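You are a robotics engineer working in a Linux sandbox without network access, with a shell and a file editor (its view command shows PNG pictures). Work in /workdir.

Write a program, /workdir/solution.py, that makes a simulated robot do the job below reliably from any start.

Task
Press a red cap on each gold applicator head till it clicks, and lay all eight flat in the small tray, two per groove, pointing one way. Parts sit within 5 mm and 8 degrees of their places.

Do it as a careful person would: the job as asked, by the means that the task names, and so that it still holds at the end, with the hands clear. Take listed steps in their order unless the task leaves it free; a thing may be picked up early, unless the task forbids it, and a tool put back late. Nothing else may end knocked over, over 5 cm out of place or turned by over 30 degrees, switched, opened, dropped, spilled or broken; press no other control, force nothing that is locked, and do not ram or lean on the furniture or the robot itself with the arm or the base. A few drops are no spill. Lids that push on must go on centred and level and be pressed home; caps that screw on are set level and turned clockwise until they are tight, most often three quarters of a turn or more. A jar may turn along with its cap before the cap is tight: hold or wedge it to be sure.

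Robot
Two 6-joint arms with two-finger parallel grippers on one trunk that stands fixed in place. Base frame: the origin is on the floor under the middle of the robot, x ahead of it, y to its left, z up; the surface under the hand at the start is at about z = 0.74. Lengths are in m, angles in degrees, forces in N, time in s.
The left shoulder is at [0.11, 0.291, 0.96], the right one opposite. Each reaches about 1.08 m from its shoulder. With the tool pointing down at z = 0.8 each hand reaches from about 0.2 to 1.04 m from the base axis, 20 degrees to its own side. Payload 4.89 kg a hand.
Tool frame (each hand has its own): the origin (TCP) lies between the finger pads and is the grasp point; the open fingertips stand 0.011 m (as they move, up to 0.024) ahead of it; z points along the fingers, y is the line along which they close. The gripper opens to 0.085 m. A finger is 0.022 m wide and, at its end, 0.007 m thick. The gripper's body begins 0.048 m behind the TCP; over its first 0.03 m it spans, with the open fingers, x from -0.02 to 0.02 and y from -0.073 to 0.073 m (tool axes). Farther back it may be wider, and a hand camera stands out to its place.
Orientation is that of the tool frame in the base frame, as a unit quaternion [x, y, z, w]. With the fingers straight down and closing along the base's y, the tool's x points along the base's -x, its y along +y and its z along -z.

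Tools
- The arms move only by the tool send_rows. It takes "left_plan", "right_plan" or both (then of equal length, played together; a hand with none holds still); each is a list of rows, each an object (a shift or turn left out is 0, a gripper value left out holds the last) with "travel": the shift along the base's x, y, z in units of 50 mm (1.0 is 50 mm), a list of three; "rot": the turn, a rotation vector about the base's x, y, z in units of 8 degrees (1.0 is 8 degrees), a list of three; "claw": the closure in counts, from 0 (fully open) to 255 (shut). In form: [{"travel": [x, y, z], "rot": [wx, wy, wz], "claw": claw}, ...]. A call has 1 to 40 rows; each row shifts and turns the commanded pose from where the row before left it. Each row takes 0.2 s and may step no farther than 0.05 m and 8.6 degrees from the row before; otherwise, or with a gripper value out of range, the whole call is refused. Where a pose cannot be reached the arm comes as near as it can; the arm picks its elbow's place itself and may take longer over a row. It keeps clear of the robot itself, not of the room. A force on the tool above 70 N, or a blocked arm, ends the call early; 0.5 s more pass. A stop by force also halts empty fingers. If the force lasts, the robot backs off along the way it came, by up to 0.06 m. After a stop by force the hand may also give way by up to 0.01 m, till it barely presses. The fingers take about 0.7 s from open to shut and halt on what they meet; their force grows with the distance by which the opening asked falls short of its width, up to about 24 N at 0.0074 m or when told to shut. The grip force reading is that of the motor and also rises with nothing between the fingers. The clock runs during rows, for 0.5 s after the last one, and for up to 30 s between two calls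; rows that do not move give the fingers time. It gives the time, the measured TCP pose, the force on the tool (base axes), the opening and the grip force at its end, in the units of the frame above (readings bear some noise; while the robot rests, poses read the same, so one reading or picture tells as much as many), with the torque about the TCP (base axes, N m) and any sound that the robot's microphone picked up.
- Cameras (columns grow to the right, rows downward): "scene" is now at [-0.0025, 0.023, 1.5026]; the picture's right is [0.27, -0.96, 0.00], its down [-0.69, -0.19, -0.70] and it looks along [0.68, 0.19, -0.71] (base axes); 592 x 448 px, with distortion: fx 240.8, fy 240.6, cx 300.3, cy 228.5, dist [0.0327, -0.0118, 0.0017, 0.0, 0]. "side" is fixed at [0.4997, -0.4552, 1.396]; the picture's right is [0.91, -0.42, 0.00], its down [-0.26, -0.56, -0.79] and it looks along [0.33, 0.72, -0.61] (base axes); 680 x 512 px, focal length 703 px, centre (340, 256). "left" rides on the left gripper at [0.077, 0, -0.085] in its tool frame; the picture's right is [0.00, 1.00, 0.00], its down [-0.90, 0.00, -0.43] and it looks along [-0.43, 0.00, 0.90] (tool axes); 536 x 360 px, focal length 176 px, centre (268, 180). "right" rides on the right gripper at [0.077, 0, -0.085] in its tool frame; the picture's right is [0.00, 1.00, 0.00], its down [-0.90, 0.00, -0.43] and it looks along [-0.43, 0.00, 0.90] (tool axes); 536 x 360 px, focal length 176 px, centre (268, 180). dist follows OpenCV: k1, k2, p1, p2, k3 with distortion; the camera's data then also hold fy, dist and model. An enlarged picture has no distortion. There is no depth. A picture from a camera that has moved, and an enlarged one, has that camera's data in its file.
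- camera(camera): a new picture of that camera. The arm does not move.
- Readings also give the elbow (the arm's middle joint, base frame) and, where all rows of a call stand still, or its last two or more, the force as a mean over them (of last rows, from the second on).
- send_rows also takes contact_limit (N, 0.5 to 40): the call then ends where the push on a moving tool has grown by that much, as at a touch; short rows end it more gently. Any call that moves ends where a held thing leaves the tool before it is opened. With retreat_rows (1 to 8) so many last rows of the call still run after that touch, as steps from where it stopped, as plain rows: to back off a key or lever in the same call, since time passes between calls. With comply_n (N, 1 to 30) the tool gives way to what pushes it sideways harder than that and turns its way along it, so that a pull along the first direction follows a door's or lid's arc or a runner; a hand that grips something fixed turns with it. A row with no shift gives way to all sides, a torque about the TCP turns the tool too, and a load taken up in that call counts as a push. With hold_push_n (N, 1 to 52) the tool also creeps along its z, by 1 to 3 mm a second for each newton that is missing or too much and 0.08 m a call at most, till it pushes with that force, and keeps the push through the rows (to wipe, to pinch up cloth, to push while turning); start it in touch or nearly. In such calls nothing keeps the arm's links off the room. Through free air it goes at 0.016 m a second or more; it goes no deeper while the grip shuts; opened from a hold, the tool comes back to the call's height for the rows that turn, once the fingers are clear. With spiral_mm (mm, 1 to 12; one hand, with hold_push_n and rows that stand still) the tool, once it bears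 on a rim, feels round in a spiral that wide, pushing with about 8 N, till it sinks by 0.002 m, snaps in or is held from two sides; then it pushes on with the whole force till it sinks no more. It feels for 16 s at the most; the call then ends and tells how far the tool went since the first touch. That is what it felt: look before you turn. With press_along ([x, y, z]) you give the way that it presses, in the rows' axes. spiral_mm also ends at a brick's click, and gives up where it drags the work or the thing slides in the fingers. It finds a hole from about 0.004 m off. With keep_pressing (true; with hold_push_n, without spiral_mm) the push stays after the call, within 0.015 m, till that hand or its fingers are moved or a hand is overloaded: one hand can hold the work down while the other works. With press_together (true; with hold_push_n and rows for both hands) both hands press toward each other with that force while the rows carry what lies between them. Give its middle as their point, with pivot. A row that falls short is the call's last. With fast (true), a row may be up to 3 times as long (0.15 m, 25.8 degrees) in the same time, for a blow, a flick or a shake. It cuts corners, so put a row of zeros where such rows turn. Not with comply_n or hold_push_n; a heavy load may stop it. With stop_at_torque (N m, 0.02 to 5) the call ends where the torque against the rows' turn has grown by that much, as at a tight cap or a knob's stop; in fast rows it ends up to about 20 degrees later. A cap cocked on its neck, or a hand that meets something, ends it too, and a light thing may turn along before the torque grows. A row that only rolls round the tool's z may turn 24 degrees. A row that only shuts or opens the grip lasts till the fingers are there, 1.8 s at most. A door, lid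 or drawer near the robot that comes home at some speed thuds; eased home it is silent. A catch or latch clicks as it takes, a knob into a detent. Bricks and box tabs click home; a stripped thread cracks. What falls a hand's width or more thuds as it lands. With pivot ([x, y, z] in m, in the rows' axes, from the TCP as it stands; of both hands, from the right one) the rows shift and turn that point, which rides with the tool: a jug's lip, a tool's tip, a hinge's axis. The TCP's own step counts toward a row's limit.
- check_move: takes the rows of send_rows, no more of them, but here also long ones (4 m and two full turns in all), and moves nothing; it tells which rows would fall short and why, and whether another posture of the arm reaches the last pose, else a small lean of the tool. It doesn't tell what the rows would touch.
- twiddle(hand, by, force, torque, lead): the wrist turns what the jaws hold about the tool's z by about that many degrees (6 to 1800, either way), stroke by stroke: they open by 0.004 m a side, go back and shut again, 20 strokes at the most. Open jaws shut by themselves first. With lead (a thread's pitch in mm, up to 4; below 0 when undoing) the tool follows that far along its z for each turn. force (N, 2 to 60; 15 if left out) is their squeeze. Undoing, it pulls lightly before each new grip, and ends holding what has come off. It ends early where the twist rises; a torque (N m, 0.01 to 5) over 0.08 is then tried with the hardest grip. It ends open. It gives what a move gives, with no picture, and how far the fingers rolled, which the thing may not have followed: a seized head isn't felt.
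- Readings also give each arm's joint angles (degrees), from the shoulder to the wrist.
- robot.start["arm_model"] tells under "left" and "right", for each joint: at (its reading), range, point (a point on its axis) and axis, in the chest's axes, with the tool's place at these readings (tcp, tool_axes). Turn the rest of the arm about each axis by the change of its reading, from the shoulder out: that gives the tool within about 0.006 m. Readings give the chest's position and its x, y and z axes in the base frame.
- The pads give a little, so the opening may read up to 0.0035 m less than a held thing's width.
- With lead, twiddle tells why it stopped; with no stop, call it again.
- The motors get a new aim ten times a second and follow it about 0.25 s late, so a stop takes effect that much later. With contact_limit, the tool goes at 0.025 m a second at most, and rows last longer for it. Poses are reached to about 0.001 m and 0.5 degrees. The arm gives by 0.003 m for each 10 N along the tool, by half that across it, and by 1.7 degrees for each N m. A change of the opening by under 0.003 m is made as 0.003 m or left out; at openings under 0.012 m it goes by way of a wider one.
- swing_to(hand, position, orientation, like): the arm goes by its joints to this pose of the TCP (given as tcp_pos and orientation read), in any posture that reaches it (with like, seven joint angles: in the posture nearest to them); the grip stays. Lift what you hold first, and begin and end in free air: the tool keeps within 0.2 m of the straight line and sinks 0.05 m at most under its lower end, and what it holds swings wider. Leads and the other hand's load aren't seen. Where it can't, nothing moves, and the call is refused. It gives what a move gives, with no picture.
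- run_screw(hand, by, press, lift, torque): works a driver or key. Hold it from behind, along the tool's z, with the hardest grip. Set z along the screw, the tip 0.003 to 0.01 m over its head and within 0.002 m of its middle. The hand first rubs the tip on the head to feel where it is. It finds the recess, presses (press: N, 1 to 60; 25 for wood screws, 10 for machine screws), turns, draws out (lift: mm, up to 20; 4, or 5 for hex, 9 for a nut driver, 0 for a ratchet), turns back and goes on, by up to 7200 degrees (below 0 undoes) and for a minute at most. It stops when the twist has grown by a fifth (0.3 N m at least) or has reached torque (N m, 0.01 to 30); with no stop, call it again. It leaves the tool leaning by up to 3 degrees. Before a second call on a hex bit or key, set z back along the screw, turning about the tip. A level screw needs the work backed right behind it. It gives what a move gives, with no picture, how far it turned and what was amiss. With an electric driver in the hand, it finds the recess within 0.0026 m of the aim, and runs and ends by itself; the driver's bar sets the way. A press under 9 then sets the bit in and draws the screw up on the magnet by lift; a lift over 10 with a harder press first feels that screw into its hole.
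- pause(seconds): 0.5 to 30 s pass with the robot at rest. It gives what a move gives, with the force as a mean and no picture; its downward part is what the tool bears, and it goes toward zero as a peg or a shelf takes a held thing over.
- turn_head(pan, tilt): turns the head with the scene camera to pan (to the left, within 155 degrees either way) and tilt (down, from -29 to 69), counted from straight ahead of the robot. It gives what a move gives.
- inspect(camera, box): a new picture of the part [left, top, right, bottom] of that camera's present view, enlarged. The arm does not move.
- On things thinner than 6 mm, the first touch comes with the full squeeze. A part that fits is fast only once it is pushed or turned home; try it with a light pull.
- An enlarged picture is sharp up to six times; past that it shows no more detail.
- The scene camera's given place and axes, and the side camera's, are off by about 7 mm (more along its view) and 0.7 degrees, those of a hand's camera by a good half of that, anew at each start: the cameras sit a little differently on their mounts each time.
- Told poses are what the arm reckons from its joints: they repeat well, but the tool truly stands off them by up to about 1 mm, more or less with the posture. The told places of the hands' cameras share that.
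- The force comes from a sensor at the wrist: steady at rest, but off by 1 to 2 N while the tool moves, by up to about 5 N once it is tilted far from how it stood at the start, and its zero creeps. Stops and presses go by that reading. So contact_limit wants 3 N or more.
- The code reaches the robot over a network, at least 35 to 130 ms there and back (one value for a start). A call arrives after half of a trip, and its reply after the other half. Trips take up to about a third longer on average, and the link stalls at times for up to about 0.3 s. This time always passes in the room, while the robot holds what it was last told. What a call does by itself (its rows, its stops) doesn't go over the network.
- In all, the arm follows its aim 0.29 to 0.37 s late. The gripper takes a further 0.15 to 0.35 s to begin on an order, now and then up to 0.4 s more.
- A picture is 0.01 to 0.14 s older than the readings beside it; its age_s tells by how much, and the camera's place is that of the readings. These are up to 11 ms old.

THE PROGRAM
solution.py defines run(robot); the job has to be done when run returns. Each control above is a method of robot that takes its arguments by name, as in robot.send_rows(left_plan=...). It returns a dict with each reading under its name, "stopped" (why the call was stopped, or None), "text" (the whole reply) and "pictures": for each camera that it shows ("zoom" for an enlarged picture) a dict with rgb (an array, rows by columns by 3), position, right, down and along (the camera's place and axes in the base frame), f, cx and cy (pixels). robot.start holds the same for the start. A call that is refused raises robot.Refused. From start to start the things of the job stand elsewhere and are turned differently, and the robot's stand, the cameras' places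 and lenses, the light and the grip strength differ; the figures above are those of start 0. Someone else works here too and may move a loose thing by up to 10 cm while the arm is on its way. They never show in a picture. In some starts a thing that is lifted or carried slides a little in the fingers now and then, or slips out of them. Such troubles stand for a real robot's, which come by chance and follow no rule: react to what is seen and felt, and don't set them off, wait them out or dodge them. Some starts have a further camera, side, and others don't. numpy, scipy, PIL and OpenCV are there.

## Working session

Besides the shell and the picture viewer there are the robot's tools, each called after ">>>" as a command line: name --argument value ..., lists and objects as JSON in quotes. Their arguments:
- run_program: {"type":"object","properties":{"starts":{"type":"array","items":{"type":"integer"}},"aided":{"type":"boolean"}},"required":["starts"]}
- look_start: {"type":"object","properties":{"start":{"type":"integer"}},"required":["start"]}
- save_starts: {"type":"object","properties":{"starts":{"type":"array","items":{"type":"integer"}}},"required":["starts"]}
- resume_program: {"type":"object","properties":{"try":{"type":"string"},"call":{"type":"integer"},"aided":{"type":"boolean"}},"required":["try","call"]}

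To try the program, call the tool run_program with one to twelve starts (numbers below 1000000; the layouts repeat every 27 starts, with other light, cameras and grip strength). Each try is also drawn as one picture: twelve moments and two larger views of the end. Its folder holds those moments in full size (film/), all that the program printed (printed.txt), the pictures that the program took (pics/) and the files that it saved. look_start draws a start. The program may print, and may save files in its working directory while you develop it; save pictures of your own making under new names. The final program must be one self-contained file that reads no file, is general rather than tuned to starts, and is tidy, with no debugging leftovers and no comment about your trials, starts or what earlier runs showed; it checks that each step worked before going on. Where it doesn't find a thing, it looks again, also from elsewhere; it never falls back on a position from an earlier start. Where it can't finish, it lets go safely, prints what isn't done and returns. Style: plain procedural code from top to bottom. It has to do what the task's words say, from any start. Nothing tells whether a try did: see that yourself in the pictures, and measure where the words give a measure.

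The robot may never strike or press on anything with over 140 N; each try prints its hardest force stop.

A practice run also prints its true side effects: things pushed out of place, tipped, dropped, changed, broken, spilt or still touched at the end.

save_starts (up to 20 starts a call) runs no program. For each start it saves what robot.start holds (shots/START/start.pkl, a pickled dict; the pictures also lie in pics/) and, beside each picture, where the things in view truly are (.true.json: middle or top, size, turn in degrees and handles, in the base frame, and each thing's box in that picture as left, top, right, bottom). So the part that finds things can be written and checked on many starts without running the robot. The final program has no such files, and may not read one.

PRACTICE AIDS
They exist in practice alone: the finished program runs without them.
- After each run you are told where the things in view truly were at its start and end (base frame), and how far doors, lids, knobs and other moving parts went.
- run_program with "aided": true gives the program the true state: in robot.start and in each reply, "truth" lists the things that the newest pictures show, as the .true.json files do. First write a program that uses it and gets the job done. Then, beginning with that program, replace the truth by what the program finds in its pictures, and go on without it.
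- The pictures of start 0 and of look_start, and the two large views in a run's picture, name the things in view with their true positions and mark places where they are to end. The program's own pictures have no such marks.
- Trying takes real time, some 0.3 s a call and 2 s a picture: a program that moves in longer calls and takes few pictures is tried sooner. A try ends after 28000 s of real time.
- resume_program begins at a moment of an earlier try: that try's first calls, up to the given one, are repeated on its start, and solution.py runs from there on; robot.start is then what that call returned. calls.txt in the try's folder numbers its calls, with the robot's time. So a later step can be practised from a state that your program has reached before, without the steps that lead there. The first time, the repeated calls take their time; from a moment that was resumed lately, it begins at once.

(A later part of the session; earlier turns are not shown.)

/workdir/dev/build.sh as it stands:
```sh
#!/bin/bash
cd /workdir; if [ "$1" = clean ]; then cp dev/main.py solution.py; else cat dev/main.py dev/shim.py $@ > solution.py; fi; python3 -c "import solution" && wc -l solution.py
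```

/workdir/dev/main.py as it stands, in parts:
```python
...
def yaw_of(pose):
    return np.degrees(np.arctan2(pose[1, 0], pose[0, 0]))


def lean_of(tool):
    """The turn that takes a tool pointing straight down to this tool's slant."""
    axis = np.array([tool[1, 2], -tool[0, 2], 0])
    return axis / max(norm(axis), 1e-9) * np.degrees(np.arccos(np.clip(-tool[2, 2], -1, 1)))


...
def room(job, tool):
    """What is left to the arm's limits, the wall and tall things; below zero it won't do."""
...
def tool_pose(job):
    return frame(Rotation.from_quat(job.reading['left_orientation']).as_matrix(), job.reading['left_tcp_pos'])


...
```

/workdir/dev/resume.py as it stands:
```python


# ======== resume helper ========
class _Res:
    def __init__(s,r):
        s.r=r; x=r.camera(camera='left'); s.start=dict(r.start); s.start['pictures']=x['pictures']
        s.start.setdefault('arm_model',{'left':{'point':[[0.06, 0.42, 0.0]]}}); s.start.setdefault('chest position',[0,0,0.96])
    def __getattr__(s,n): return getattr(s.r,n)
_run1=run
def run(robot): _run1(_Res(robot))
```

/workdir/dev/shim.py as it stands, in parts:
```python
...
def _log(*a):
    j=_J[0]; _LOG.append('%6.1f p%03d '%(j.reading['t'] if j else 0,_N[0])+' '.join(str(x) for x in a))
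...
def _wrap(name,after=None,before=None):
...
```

View /workdir/a.png

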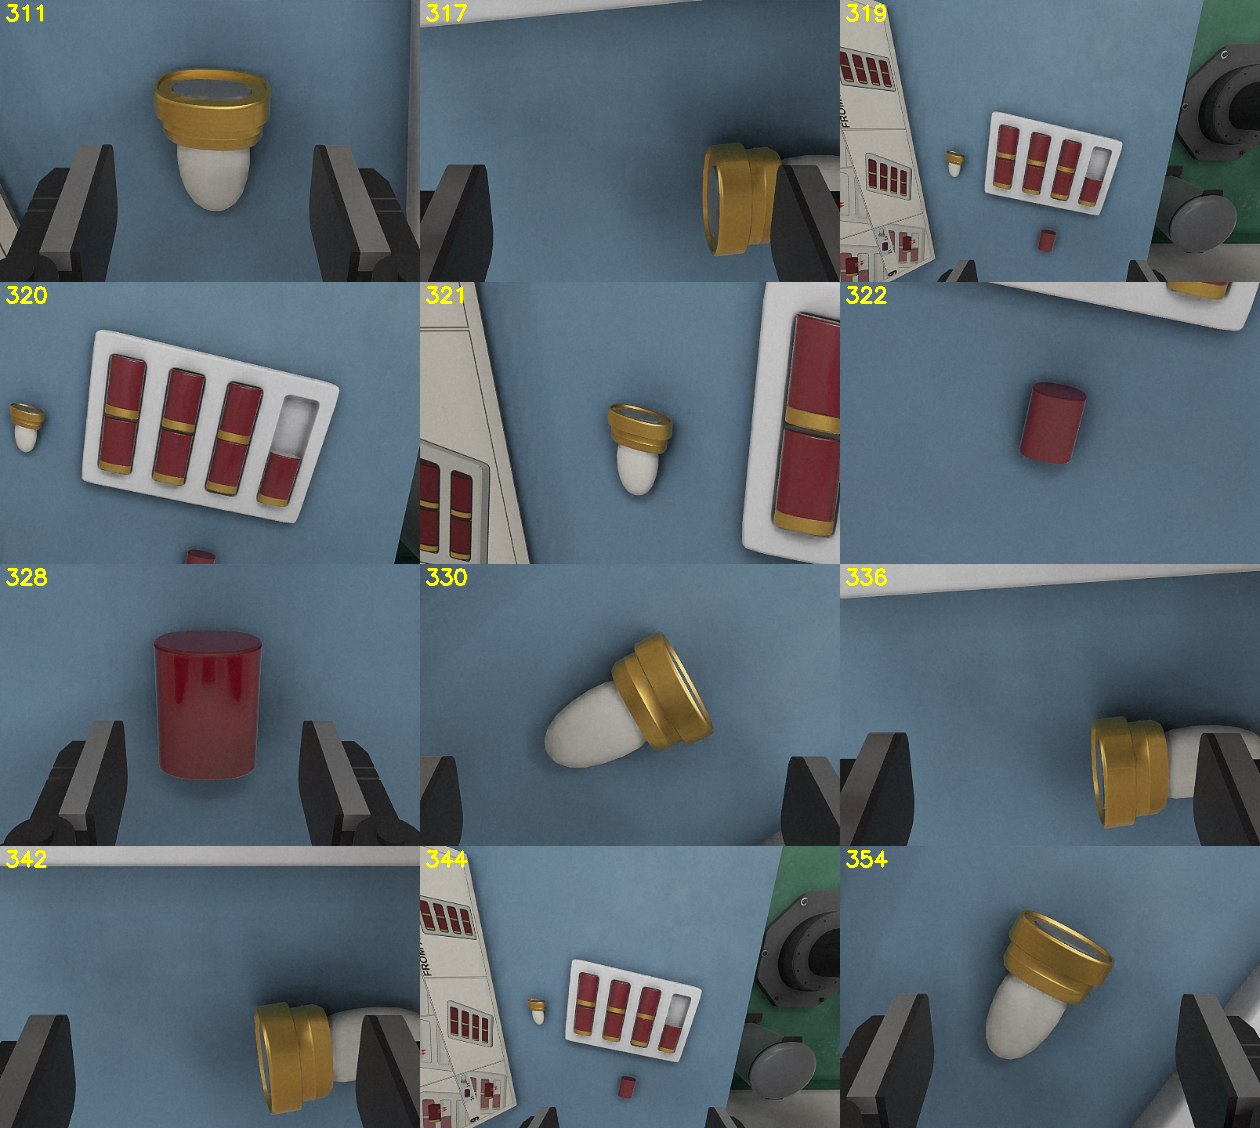

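View /workdir/start0/pics/000_side.png

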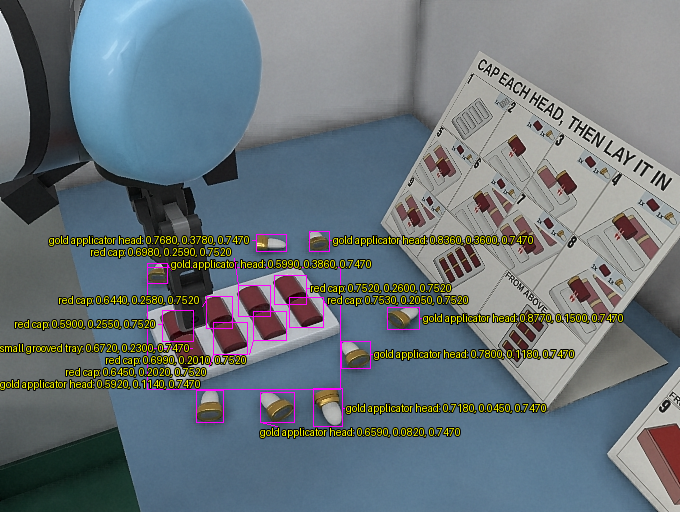

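```bash
cd /workdir && cat > dev/drawlog.py <<'E'


_wrap('send',lambda job,r,b,dt,rows,**k:k.get('hold_push_n') and _log('   push',b,job.reading['left_tcp_pos'],job.reading['left_wrist_force'],job.reading['stopped'],'lean',lean_of(tool_pose(job)),'yaw %.0f'%yaw_of(tool_pose(job))),lambda job,rows,**k:job.reading['left_tcp_pos'])
_wrap('approach',lambda job,r,b,dt,p,pur,*a:_log('  plan',pur,r and ('cost %.1f width %.0f'%(r.cost,r.width*1000),lean_of(r.tool),room(job,r.tool))))
E
bash dev/build.sh dev/resume.py dev/drawlog.py
```

```text
1479 solution.py
```

>>> resume_program --try "045_start898" --call 309 --aided true

```text
start 898: the program ran to its end; ended at 934 s after 155 calls; force stops 0; side effects: none; picture: runs/046_start898/film.png
truly, at the start (base frame, m): small grooved tray middle [0.802, 0.133, 0.747], turned -102.0 degrees; gold applicator head middle [0.728, 0.319, 0.747], turned -20.0 degrees; gold applicator head middle [0.825, -0.064, 0.747], turned -65.0 degrees; gold applicator head middle [0.659, 0.408, 0.747], turned -163.0 degrees; gold applicator head middle [0.981, 0.223, 0.747], turned 36.0 degrees; gold applicator head middle [0.925, 0.309, 0.747], turned -49.0 degrees; gold applicator head middle [0.971, 0.121, 0.747], turned 162.0 degrees; gold applicator head middle [0.815, 0.279, 0.747], turned 30.0 degrees; gold applicator head middle [0.763, 0.0, 0.747], turned 87.0 degrees; red cap middle [0.887, 0.143, 0.752], turned -12.0 degrees; red cap middle [0.876, 0.09, 0.752], turned -12.0 degrees; red cap middle [0.834, 0.154, 0.752], turned -12.0 degrees; red cap middle [0.822, 0.098, 0.752], turned -12.0 degrees; red cap middle [0.782, 0.167, 0.752], turned -12.0 degrees; red cap middle [0.77, 0.112, 0.752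], turned -12.0 degrees; red cap middle [0.728, 0.176, 0.752], turned -12.0 degrees
truly, at the end (base frame, m): small grooved tray middle [0.801, 0.128, 0.747], turned -102.0 degrees; gold applicator head middle [0.78, 0.16, 0.752], turned -12.0 degrees; gold applicator head middle [0.834, 0.151, 0.752], turned -12.0 degrees; gold applicator head middle [0.728, 0.174, 0.752], turned -12.0 degrees; gold applicator head middle [0.77, 0.111, 0.752], turned -12.0 degrees; gold applicator head middle [0.823, 0.099, 0.752], turned -12.0 degrees; gold applicator head middle [0.717, 0.123, 0.752], turned -12.0 degrees; gold applicator head middle [0.875, 0.087, 0.752], turned -12.0 degrees; gold applicator head middle [0.886, 0.139, 0.752], turned -12.0 degrees; red cap middle [0.874, 0.08, 0.752], turned -12.0 degrees; red cap middle [0.885, 0.132, 0.752], turned -12.0 degrees; red cap middle [0.821, 0.092, 0.752], turned -12.0 degrees; red cap middle [0.832, 0.144, 0.752], turned -12.0 degrees; red cap middle [0.768, 0.104, 0.752], turned -12.0 degrees; red cap middle [0.779, 0.153, 0.752], turned -12.0 degrees; red cap middle [0.716, 0.116, 0.752], turned -12.0 degrees
Hitch: a head is not where it was
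Hitch: a head is not where it was
Hitch: what lies there does not look like a head
Hitch: moving things aside has not helped
All eight heads are capped and lie in the tray.
```

```bash
cd /workdir && grep -vE "pair\[.*placed" runs/046_start898/log.txt | cut -c1-210
```

```text
 639.5 p001 seek tray[803.2 128.7 740. ] yaw -12.3 up 1.00 out 0.0 err 1.37
 649.1 p001    descend missing 7.8 err [ 0.9 -0.   7.8] F [-0.2, 0.7, 0.6]
 649.1 p001 table 739.8
 671.8 p009 calibrated [-1.0, 1.85, -7.92, 0.08, -0.1, -0.05] tray[800.5 126.7 739.8] yaw -12.0 up 1.00 out 0.0 err inf cpu 0.7
 695.5 p014 SURVEY tray[800.  126.9 739.8] yaw -12.1 up 1.00 out 0.0 err 0.14 wall [  0. 100.] 0.632 {'head': 1, 'cap': 1, 'pair': 7} cpu 16.1
 695.5 p014        head[970.2 120.4 746.6] yaw 71.7 up 0.99 out 0.0 err 0.22 table
 695.5 p014        cap[807.5 276.2 748.8] yaw -102.1 up 1.00 out 0.0 err 0.09 table
 695.5 p014 CHECK_CAP cap[807.5 276.2 748.8] yaw -102.1 up 1.00 out 0.0 err 0.09 table
 699.1 p015   examine cap[808.6 276.  748.8] yaw -102.1 up 1.00 out 0.0 err 0.17 table moved [ 1.1 -0.2  0. ] 0.0 mouth  TRUE-est [0.4 1.  0.2] dyaw 0.1 tilt 90 (est 90)
 699.1 p015   plan lay ('cost 0.0 width 31', array([ 0., -0.,  0.]), np.float64(0.06476830813166493))
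 699.1 p015 MOVE_ASIDE head[970.2 120.4 746.6] yaw 71.7 up 0.99 out 0.0 err 0.22 table
 701.6 p016   examine head[971.  120.2 746.6] yaw 71.7 up 0.99 out 0.0 err 0.10 table moved [ 0.8 -0.2  0. ] 0.0   TRUE-est [0.  0.8 0.4] dyaw 0.3 tilt 99 (est 99)
 701.6 p016   plan move ('cost 52.1 width 44', array([-12.8, -11.6,   0. ]), np.float64(0.02620289692615832))
 701.6 p016 DRAW_OUT head[971.  120.2 746.6] yaw 71.7 up 0.99 out 0.0 err 0.10 table
 709.4 p016    descend missing 4.6 err [-0.8  0.1  4.6] F [-0.4, 0.4, 1.2]
 713.1 p016    push [0.9622, 0.107, 0.783] [0.9348, 0.077, 0.7778] [0.0, 0.6, 0.5] None lean [-5.1 -8.7  0. ] yaw -30
 713.1 p016 MOVE_ASIDE head[943.5  91.1 746.6] yaw 71.7 up 0.99 out 0.0 err 0.10 table
 719.4 p017 !! in examine : a head is not where it was 
 730.2 p022 SURVEY tray[799.8 126.8 739.8] yaw -12.1 up 1.00 out 0.0 err 0.12 wall [  0. 100.] 0.632 {'head': 1, 'cap': 1, 'pair': 7} cpu 1.7
 730.2 p022        head[972.6 122.3 746.6] yaw 72.8 up 0.99 out 0.0 err 0.24 table
 730.2 p022        cap[807.3 276.  748.8] yaw -102.1 up 1.00 out 0.0 err 0.09 table
 730.2 p022 CHECK_CAP cap[807.3 276.  748.8] yaw -102.1 up 1.00 out 0.0 err 0.09 table
 733.7 p023   examine cap[808.8 276.4 748.8] yaw -102.2 up 1.00 out 0.0 err 0.16 table moved [1.5 0.4 0. ] 0.1 mouth  TRUE-est [0.2 0.6 0.2] dyaw 0.2 tilt 90 (est 90)
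 733.7 p023   plan lay ('cost 0.0 width 31', array([ 0., -0.,  0.]), np.float64(0.06476830813166493))
 733.7 p023 MOVE_ASIDE head[972.6 122.3 746.6] yaw 72.8 up 0.99 out 0.0 err 0.24 table
 736.8 p024   examine head[973.4 121.9 746.6] yaw 72.7 up 0.99 out 0.0 err 0.13 table moved [ 0.8 -0.4  0. ] 0.1   TRUE-est [0.6 1.1 0.4] dyaw 0.3 tilt 99 (est 99)
 736.8 p024   plan move ('cost 51.5 width 44', array([-12.6, -11.9,   0. ]), np.float64(0.027871661692063676))
 736.8 p024 DRAW_OUT head[973.4 121.9 746.6] yaw 72.7 up 0.99 out 0.0 err 0.13 table
 743.7 p024    descend missing 4.3 err [-0.8  0.8  4.4] F [-0.6, 0.7, 0.9]
 747.4 p024    push [0.9649, 0.1093, 0.7828] [0.9339, 0.0846, 0.7758] [-0.1, 0.6, 0.6] None lean [-5.1 -8.6  0. ] yaw -30
 747.4 p024 MOVE_ASIDE head[941.7  97.4 746.6] yaw 72.7 up 0.99 out 0.0 err 0.13 table
 753.4 p025 !! in examine : a head is not where it was 
 764.3 p030 SURVEY tray[799.9 126.6 739.8] yaw -12.1 up 1.00 out 0.0 err 0.13 wall [  0. 100.] 0.632 {'head': 1, 'cap': 1, 'pair': 7} cpu 1.7
 764.3 p030        head[972.3 121.7 746.6] yaw 75.8 up 0.99 out 0.0 err 0.26 table
 764.3 p030        cap[807.4 276.  748.8] yaw -102.2 up 1.00 out 0.0 err 0.10 table
 764.3 p030 CHECK_CAP cap[807.4 276.  748.8] yaw -102.2 up 1.00 out 0.0 err 0.10 table
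 767.9 p031   examine cap[808.7 276.2 748.8] yaw -102.2 up 1.00 out 0.0 err 0.14 table moved [1.4 0.2 0. ] 0.0 mouth  TRUE-est [0.3 0.8 0.2] dyaw 0.2 tilt 90 (est 90)
 767.9 p031   plan lay ('cost 0.0 width 31', array([ 0., -0.,  0.]), np.float64(0.06476830813166493))
 767.9 p031 MOVE_ASIDE head[972.3 121.7 746.6] yaw 75.8 up 0.99 out 0.0 err 0.26 table
 770.7 p032   examine head[973.  121.6 746.6] yaw 75.7 up 0.99 out 0.0 err 0.11 table moved [ 0.7 -0.1  0. ] 0.2   TRUE-est [0.  1.4 0.4] dyaw 0.3 tilt 99 (est 99)
 770.7 p032   plan move ('cost 51.8 width 44', array([-12. , -12.5,   0. ]), np.float64(0.029956063275267453))
 770.7 p032 DRAW_OUT head[973.  121.6 746.6] yaw 75.7 up 0.99 out 0.0 err 0.11 table
 777.7 p032    descend missing 4.7 err [-1.  -0.2  4.7] F [0.0, 0.9, 1.4]
 781.4 p032    push [0.9651, 0.1078, 0.7831] [0.9356, 0.0813, 0.7758] [-0.3, 0.9, 0.6] None lean [-5.1 -8.7  0. ] yaw -30
 781.4 p032 MOVE_ASIDE head[942.6  95.5 746.6] yaw 75.7 up 0.99 out 0.0 err 0.11 table
 785.1 p033 !! in examine : what lies there does not look like a head 
 795.4 p039 SURVEY tray[799.8 126.6 739.8] yaw -12.1 up 1.00 out 0.0 err 0.14 wall [  0. 100.] 0.632 {'head': 1, 'cap': 1, 'pair': 7} cpu 1.7
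 795.4 p039        head[981.3 116.3 746.6] yaw 78.3 up 0.99 out 0.0 err 0.13 table
 795.4 p039        cap[807.2 276.  748.8] yaw -102.0 up 1.00 out 0.0 err 0.09 table
 795.4 p039 CHECK_CAP cap[807.2 276.  748.8] yaw -102.0 up 1.00 out 0.0 err 0.09 table
 799.0 p040   examine cap[808.8 276.1 748.8] yaw -102.2 up 1.00 out 0.0 err 0.14 table moved [1.6 0.  0. ] 0.2 mouth  TRUE-est [0.2 0.9 0.2] dyaw 0.2 tilt 90 (est 90)
 799.0 p040   plan lay ('cost 0.0 width 31', array([ 0., -0.,  0.]), np.float64(0.06476830813166493))
 799.0 p040 MOVE_ASIDE head[981.3 116.3 746.6] yaw 78.3 up 0.99 out 0.0 err 0.13 table
 803.4 p041   examine head[982.3 115.9 746.6] yaw 78.3 up 0.99 out 0.0 err 0.12 table moved [ 1.  -0.4  0. ] 0.1   TRUE-est [-0.3  1.1  0.4] dyaw -0.3 tilt 99 (est 99)
 803.4 p041   plan move ('cost 51.5 width 44', array([-11.4, -13. ,   0. ]), np.float64(0.020688666373761655))
 803.4 p041 DRAW_OUT head[982.3 115.9 746.6] yaw 78.3 up 0.99 out 0.0 err 0.12 table
 813.4 p041    descend missing 4.6 err [-1.3  1.   4.7] F [-0.6, 1.4, 1.3]
 817.1 p041    push [0.9744, 0.1073, 0.7822] [0.9411, 0.0846, 0.78] [-0.7, 0.9, 0.6] None lean [-17.4  -9.8   0. ] yaw -60
 817.1 p041 MOVE_ASIDE head[948.9  93.9 746.6] yaw 78.3 up 0.99 out 0.0 err 0.12 table
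 822.8 p043   examine head[981.1 111.2 755.4] yaw 77.4 up 0.76 out 0.0 err 0.37 astray moved [32.2 17.3  8.8] 48.7   TRUE-est [-1.1  3.8 -8.4] dyaw 7.6 tilt 99 (est 55)
 822.8 p043   plan move None
 822.8 p043 MOVE_ASIDE head[981.1 111.2 755.4] yaw 77.4 up 0.76 out 0.0 err 0.37 astray
 828.6 p044   examine head[980.  114.3 746.6] yaw 84.4 up 0.99 out 0.0 err 0.13 table moved [-1.1  3.  -8.8] 48.6   TRUE-est [-0.   0.7  0.4] dyaw 0.6 tilt 99 (est 99)
 828.6 p044   plan move None
 839.6 p050 SURVEY tray[800.1 126.7 739.8] yaw -12.1 up 1.00 out 0.0 err 0.15 wall [  0. 100.] 0.632 {'head': 1, 'cap': 1, 'pair': 7} cpu 1.8
 839.6 p050        head[979.6 114.4 746.6] yaw 84.7 up 0.99 out 0.0 err 0.13 table
 839.6 p050        cap[807.6 276.1 748.8] yaw -102.1 up 1.00 out 0.0 err 0.10 table
 839.6 p050 CHECK_CAP cap[807.6 276.1 748.8] yaw -102.1 up 1.00 out 0.0 err 0.10 table
 843.1 p051   examine cap[808.7 276.4 748.8] yaw -102.1 up 1.00 out 0.0 err 0.17 table moved [1.1 0.3 0. ] 0.0 mouth  TRUE-est [0.3 0.6 0.2] dyaw 0.1 tilt 90 (est 90)
 843.1 p051   plan lay ('cost 0.0 width 31', array([ 0., -0.,  0.]), np.float64(0.06476830813166493))
 843.1 p051 MOVE_ASIDE head[979.6 114.4 746.6] yaw 84.7 up 0.99 out 0.0 err 0.13 table
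 847.7 p052   examine head[980.7 114.  746.6] yaw 84.7 up 0.99 out 0.0 err 0.13 table moved [ 1.1 -0.4  0. ] 0.0   TRUE-est [-0.7  1.   0.4] dyaw 0.3 tilt 99 (est 99)
 847.7 p052   plan move ('cost 51.5 width 44', array([ -9.9, -14.2,   0. ]), np.float64(0.02437461090415427))
 847.7 p052   grasp cost 51.5 open 73.0 lean [ -9.9 -14.2] roll -25 room 24 q7 -24.9
 851.6 p052    descend missing 0.0 err [-0.7  0.5  0. ] F [-0.3, 1.1, 1.2]
 853.7 p052    gap asked 38.5 got 47.2 force 30.8
 864.7 p052    descend missing 1.9 err [-0.5  0.9  1.9] F [1.6, 0.5, 2.3]
 866.0 p052    gap asked 59.2 got 59.2 force 0.1
 866.0 p052   put head[892.  252.  746.6] yaw -134.0 up 0.99 out 0.0 err 0.13
 866.0 p052 INSERT head[892.  252.  746.6] yaw -134.0 up 0.99 out 0.0 err 0.13 table
 870.2 p053   examine head[889.8 250.2 746.6] yaw -108.6 up 0.99 out 0.0 err 0.11 table moved [-2.2 -1.8  0. ] 25.4   TRUE-est [0.2 0.8 0.4] dyaw -0.4 tilt 99 (est 99)
 870.2 p053   plan insert ('cost 0.6 width 31', array([ 4.7, -1.6,  0. ]), np.float64(0.05442592948581507))
 870.2 p053   grasp cost 0.6 open 45.0 lean [ 4.7 -1.6] roll 74 room 54 q7 48.3
 875.4 p053    descend missing 0.1 err [ 0.2 -0.5  0.1] F [0.9, 0.3, 0.6]
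 877.6 p053    gap asked 25.5 got 31.2 force 18.1
 879.9 p054   hold head slide [ 0.9 -0.3 -0. ] turn [ 0. -0. -0.] errs [0.12, 0.1]  TRUE-est [-0.4  1.   0.2] dyaw -1.1 tilt 90 (est 90)
 879.9 p055   examine cap[808.9 275.9 748.8] yaw -102.1 up 1.00 out 0.0 err 0.13 table moved [ 0.2 -0.5  0. ] 0.0 mouth  TRUE-est [0.1 1.1 0.2] dyaw 0.1 tilt 90 (est 90)
 884.8 p055    descend missing 4.5 err [ 0.2 -0.2  4.6] F [0.1, 0.6, 0.9]
 889.4 p055    gap asked 41.2 got 41.2 force 0.0
 889.4 p055 SQUEEZE pair[808.4 273.7 748.8] yaw -102.1 up 1.00 out 4.0 err inf table
 893.3 p056   examine pair[807.4 272.  748.8] yaw -103.2 up 1.00 out 6.9 err 0.14 table moved [-0.9 -1.7  0. ] 1.0   TRUE-est [-0.7  1.3  0.2] dyaw -0.8 tilt 90 (est 90)
 893.3 p056   plan squeeze ('cost 0.0 width 57', array([ 0., -0.,  0.]), np.float64(0.056335816909427155))
 893.3 p056   grasp cost 0.0 open 70.9 lean [ 0. -0.] roll -12 room 56 q7 -11.3
 897.1 p056    descend missing 0.8 err [ 0.4 -0.4  0.8] F [0.5, 0.3, 0.5]
 902.8 p056    send None ['heard: snap']
 902.8 p056    gap asked 0.0 got 50.4 force 30.7
 904.1 p056    gap asked 62.4 got 62.4 force 0.1
 904.1 p056 LAY pair[807.4 272.  748.8] yaw -103.2 up 1.00 out 0.0 err 0.14 table
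 908.2 p057   examine pair[805.8 271.5 748.8] yaw -103.0 up 1.00 out 0.0 err 0.10 table moved [-1.6 -0.5  0. ] 0.2   TRUE-est [0.1 1.4 0.2] dyaw 0.0 tilt 90 (est 90)
 908.2 p057   plan lay ('cost 0.0 width 31', array([ 0., -0.,  0.]), np.float64(0.06476830813166493))
 908.2 p057   grasp cost 0.0 open 45.0 lean [ 0. -0.] roll 78 room 65 q7 77.8
 911.8 p057    descend missing 0.7 err [ 0.4 -0.2  0.7] F [0.5, 0.3, 0.7]
 913.8 p057    gap asked 25.5 got 30.8 force 18.3
 916.5 p058   tray tray[800.9 126.7 739.8] yaw -12.1 up 1.00 out 0.0 err 0.15 moved [0.7 0.  0. ] 0.02  TRUE-est [0.1 1.3 7.2] dyaw 0.1 tilt 0 (est 90)
 916.5 p059   hold pair slide [-0.2  0.7  0. ] turn [-0. -0. -0.] errs [0.18, 0.06]  TRUE-est [0.1 0.5 0.4] dyaw -0.2 tilt 90 (est 90)
 920.1 p059    descend missing 0.2 err [0.5 0.5 0.2] F [0.7, 0.5, 0.9]
 921.4 p059    gap asked 38.8 got 38.4 force 0.1
 932.4 p064 SURVEY tray[799.6 126.6 739.8] yaw -12.1 up 1.00 out 0.0 err 0.14 wall [  0. 100.] 0.632 {'head': 0, 'cap': 0, 'pair': 8} cpu 1.4
 932.4 p064 real 219 cpu 36
```

```bash
cd /workdir && grep -l DRAW_OUT runs/*/log.txt; python3 - <<'E'
import glob,re
for f in sorted(glob.glob('/workdir/runs/0[1-3]*/log.txt')):
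    L=open(f).read().split('\n'); s=int(re.search(r'start(\d+)',f)[1])
    if any('FAULT' in l for l in L): continue
    for i,l in enumerate(L):
        if 'MOVE_ASIDE head' in l and 'table' in l:
            nx=[]
            for m in L[i+1:i+9]:
                if re.search(r' (MOVE_ASIDE|INSERT|CHECK_CAP|LAY|SURVEY) ',m): break
                nx.append(m)
            t=' '.join(nx)
            g=re.search(r'grasp cost (\S+) open (\S+) lean (\[.*?\])',t); a=re.search(r'gap asked (\S+) got (\S+)',t)
            print(f.split('/')[3][:3],s%27,re.search(r'head\[(.*?)\] yaw (\S+)',l).groups(),g and g.groups(),a and a.groups(),'DRAW' if 'DRAW' in t else '','!!' if '!!' in t else '')
E
cat dev/t33.py | head -50
```

```text
runs/035_start608/log.txt
runs/036_start708/log.txt
runs/046_start898/log.txt
010 11 ('630.8 208.9 746.9', '-72.8') ('19.2', '58.0', '[ 2.1 -4.6]') ('38.5', '44.8')  
010 26 ('753.  457.3 747. ', '22.8') ('27.2', '45.0', '[ 11.5 -27.7]') ('25.5', '30.8')  
010 7 ('970.7 121.9 747.3', '71.8') ('25.0', '73.0', '[-12.8 -11.7]') ('38.5', '47.2')  
011 4 ('874.5 216.3 747.1', '75.0') ('30.1', '65.5', '[-0.7  0.2]') ('38.5', '46.4')  
011 12 ('717.9 480.8 746. ', '166.4') ('12.3', '45.0', '[ 7.8 -1.9]') ('25.5', '31.2')  
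011 17 ('1014.6  325.2  746.2', '21.1') ('6.4', '45.0', '[  5.5 -14. ]') ('25.5', '31.1')  
011 17 ('956.3  17.1 746.2', '7.5') ('10.0', '45.0', '[  2.7 -19.8]') ('25.5', '30.8')  
011 18 ('909.3 147.7 746.1', '74.2') ('25.3', '65.5', '[-0.7  0.2]') ('38.5', '46.8')  
012 5 ('790.7 497.9 747.4', '164.2') ('19.0', '45.0', '[ 7.7 -2.2]') ('25.5', '31.5')  
012 5 ('909.2 185.1 747.4', '49.6') ('16.5', '45.0', '[ 15.2 -13. ]') ('25.5', '31.2')  
012 14 ('830.3 253.4 746.2', '119.4') ('22.5', '73.0', '[ -0.1 -17.3]') ('38.5', '47.3')  
012 25 ('935.8 207.8 746.9', '-84.9') ('17.6', '58.0', '[ 1.2 -4.9]') ('38.5', '44.7')  
012 17 ('955.5  16.3 746.7', '7.4') ('10.0', '45.0', '[  2.7 -19.8]') ('25.5', '30.8')  
029 14 ('830.1 252.7 746.3', '119.2') ('22.5', '73.0', '[ -0.1 -17.3]') ('38.5', '47.1')  
032 14 ('830.2 252.6 746.3', '119.2') ('16.3', '52.5', '[-13.1  -7.3]') ('25.5', '32.5')  
032 14 ('829.  253.6 747.2', '119.1') ('23.1', '52.5', '[-15.6 -13.1]') ('25.5', '31.9')  
032 14 ('830.8 252.2 746.9', '118.9') ('15.1', '45.0', '[-11.2 -10.7]') ('25.5', '31.4')  
035 14 ('843.6 279.7 746.5', '98.3') None None DRAW 
from rep import *
from multiprocessing import Pool
run=sys.argv[1]; FOOT=float(sys.argv[2]); SL=float(sys.argv[3]); R=rec(run)
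views=[]
for n in range(10,21):
    if R[n-1]['who']=='overlook': job,v,r=replay(run,n); views.append(v)
r=R[20]; job.tray=r['tray']; job.parts=r['parts']
st=pickle.load(open('/workdir/shots/%d/start.pkl'%(int(run.split('start')[1])%27),'rb')); job.shoulder=np.add(st['chest position'], st['arm_model']['left']['point'][0])
map_table(job,views)
for y in(.15,.25,.35):
    row=job.to_tall[:,cells([0,y])[1]]; i=np.argmax(row<0); print('map foot',GRID[i,0,0],row[i-2:i+2],'true',FOOT+SL*(y-.25))
job.parts=[p for p in job.parts if p.kind!='head']
def one(i):
    g=np.random.default_rng(i)
    kind=['head','head','cap','pair'][i%4]
    y=g.uniform(.15,.35); d=g.uniform(0,.03)
    p=new_part(kind,shift(0,y,job.table)@turn(z=g.uniform(0,360))@lying(kind))
    P=points_of(p); p.pose[0,3]+=FOOT-d-(P[:,0]-SL*(P[:,1]-.25)).max()
    old=job.parts; job.parts=old+[p]
    gr=plan_grasp(job,p,'move'); dragged=gr is None or gr.cost>AWKWARD_GRASP
    if dragged: w=way_out(job,p); p.pose=shift(*w[:3,3]*.85)@p.pose; gr=plan_grasp(job,p,'move')
    job.parts=old
    if gr is None or gr.cost>30: print(kind,round(d*1000),round(yaw_of(p.pose)),w[:3,3]*1000,gr and gr.cost)
    if gr is None: return kind,d,None,None,None,dragged
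    H=apply(gr.tool,np.concatenate([corners(*b.T) for b in hand_boxes(gr.opening)]))
    real=(FOOT+SL*(H[:,1]-.25)+.577*(H[:,2]-.74)-H[:,0]).min()*.866
    return kind,d,gr.cost,round(gr.width*1000),real,dragged
with Pool(8) as P: res=P.map(one,range(480))
for kind in('head','cap','pair'):
  for lo in range(0,30,5):
    x=[r for r in res if r[0]==kind and lo<=r[1]*1000<lo+5]
    ok=[r for r in x if r[2] is not None]
    print(kind,lo,len(x),'none',len(x)-len(ok),'dragged',sum(r[5] for r in x),'endwise',sum(r[3]>35 for r in ok),'real min %.1f'%(min([r[4] for r in ok]+[1])*1000),'cost med %.0f'%np.median([r[2] for r in ok]+[0]))
```

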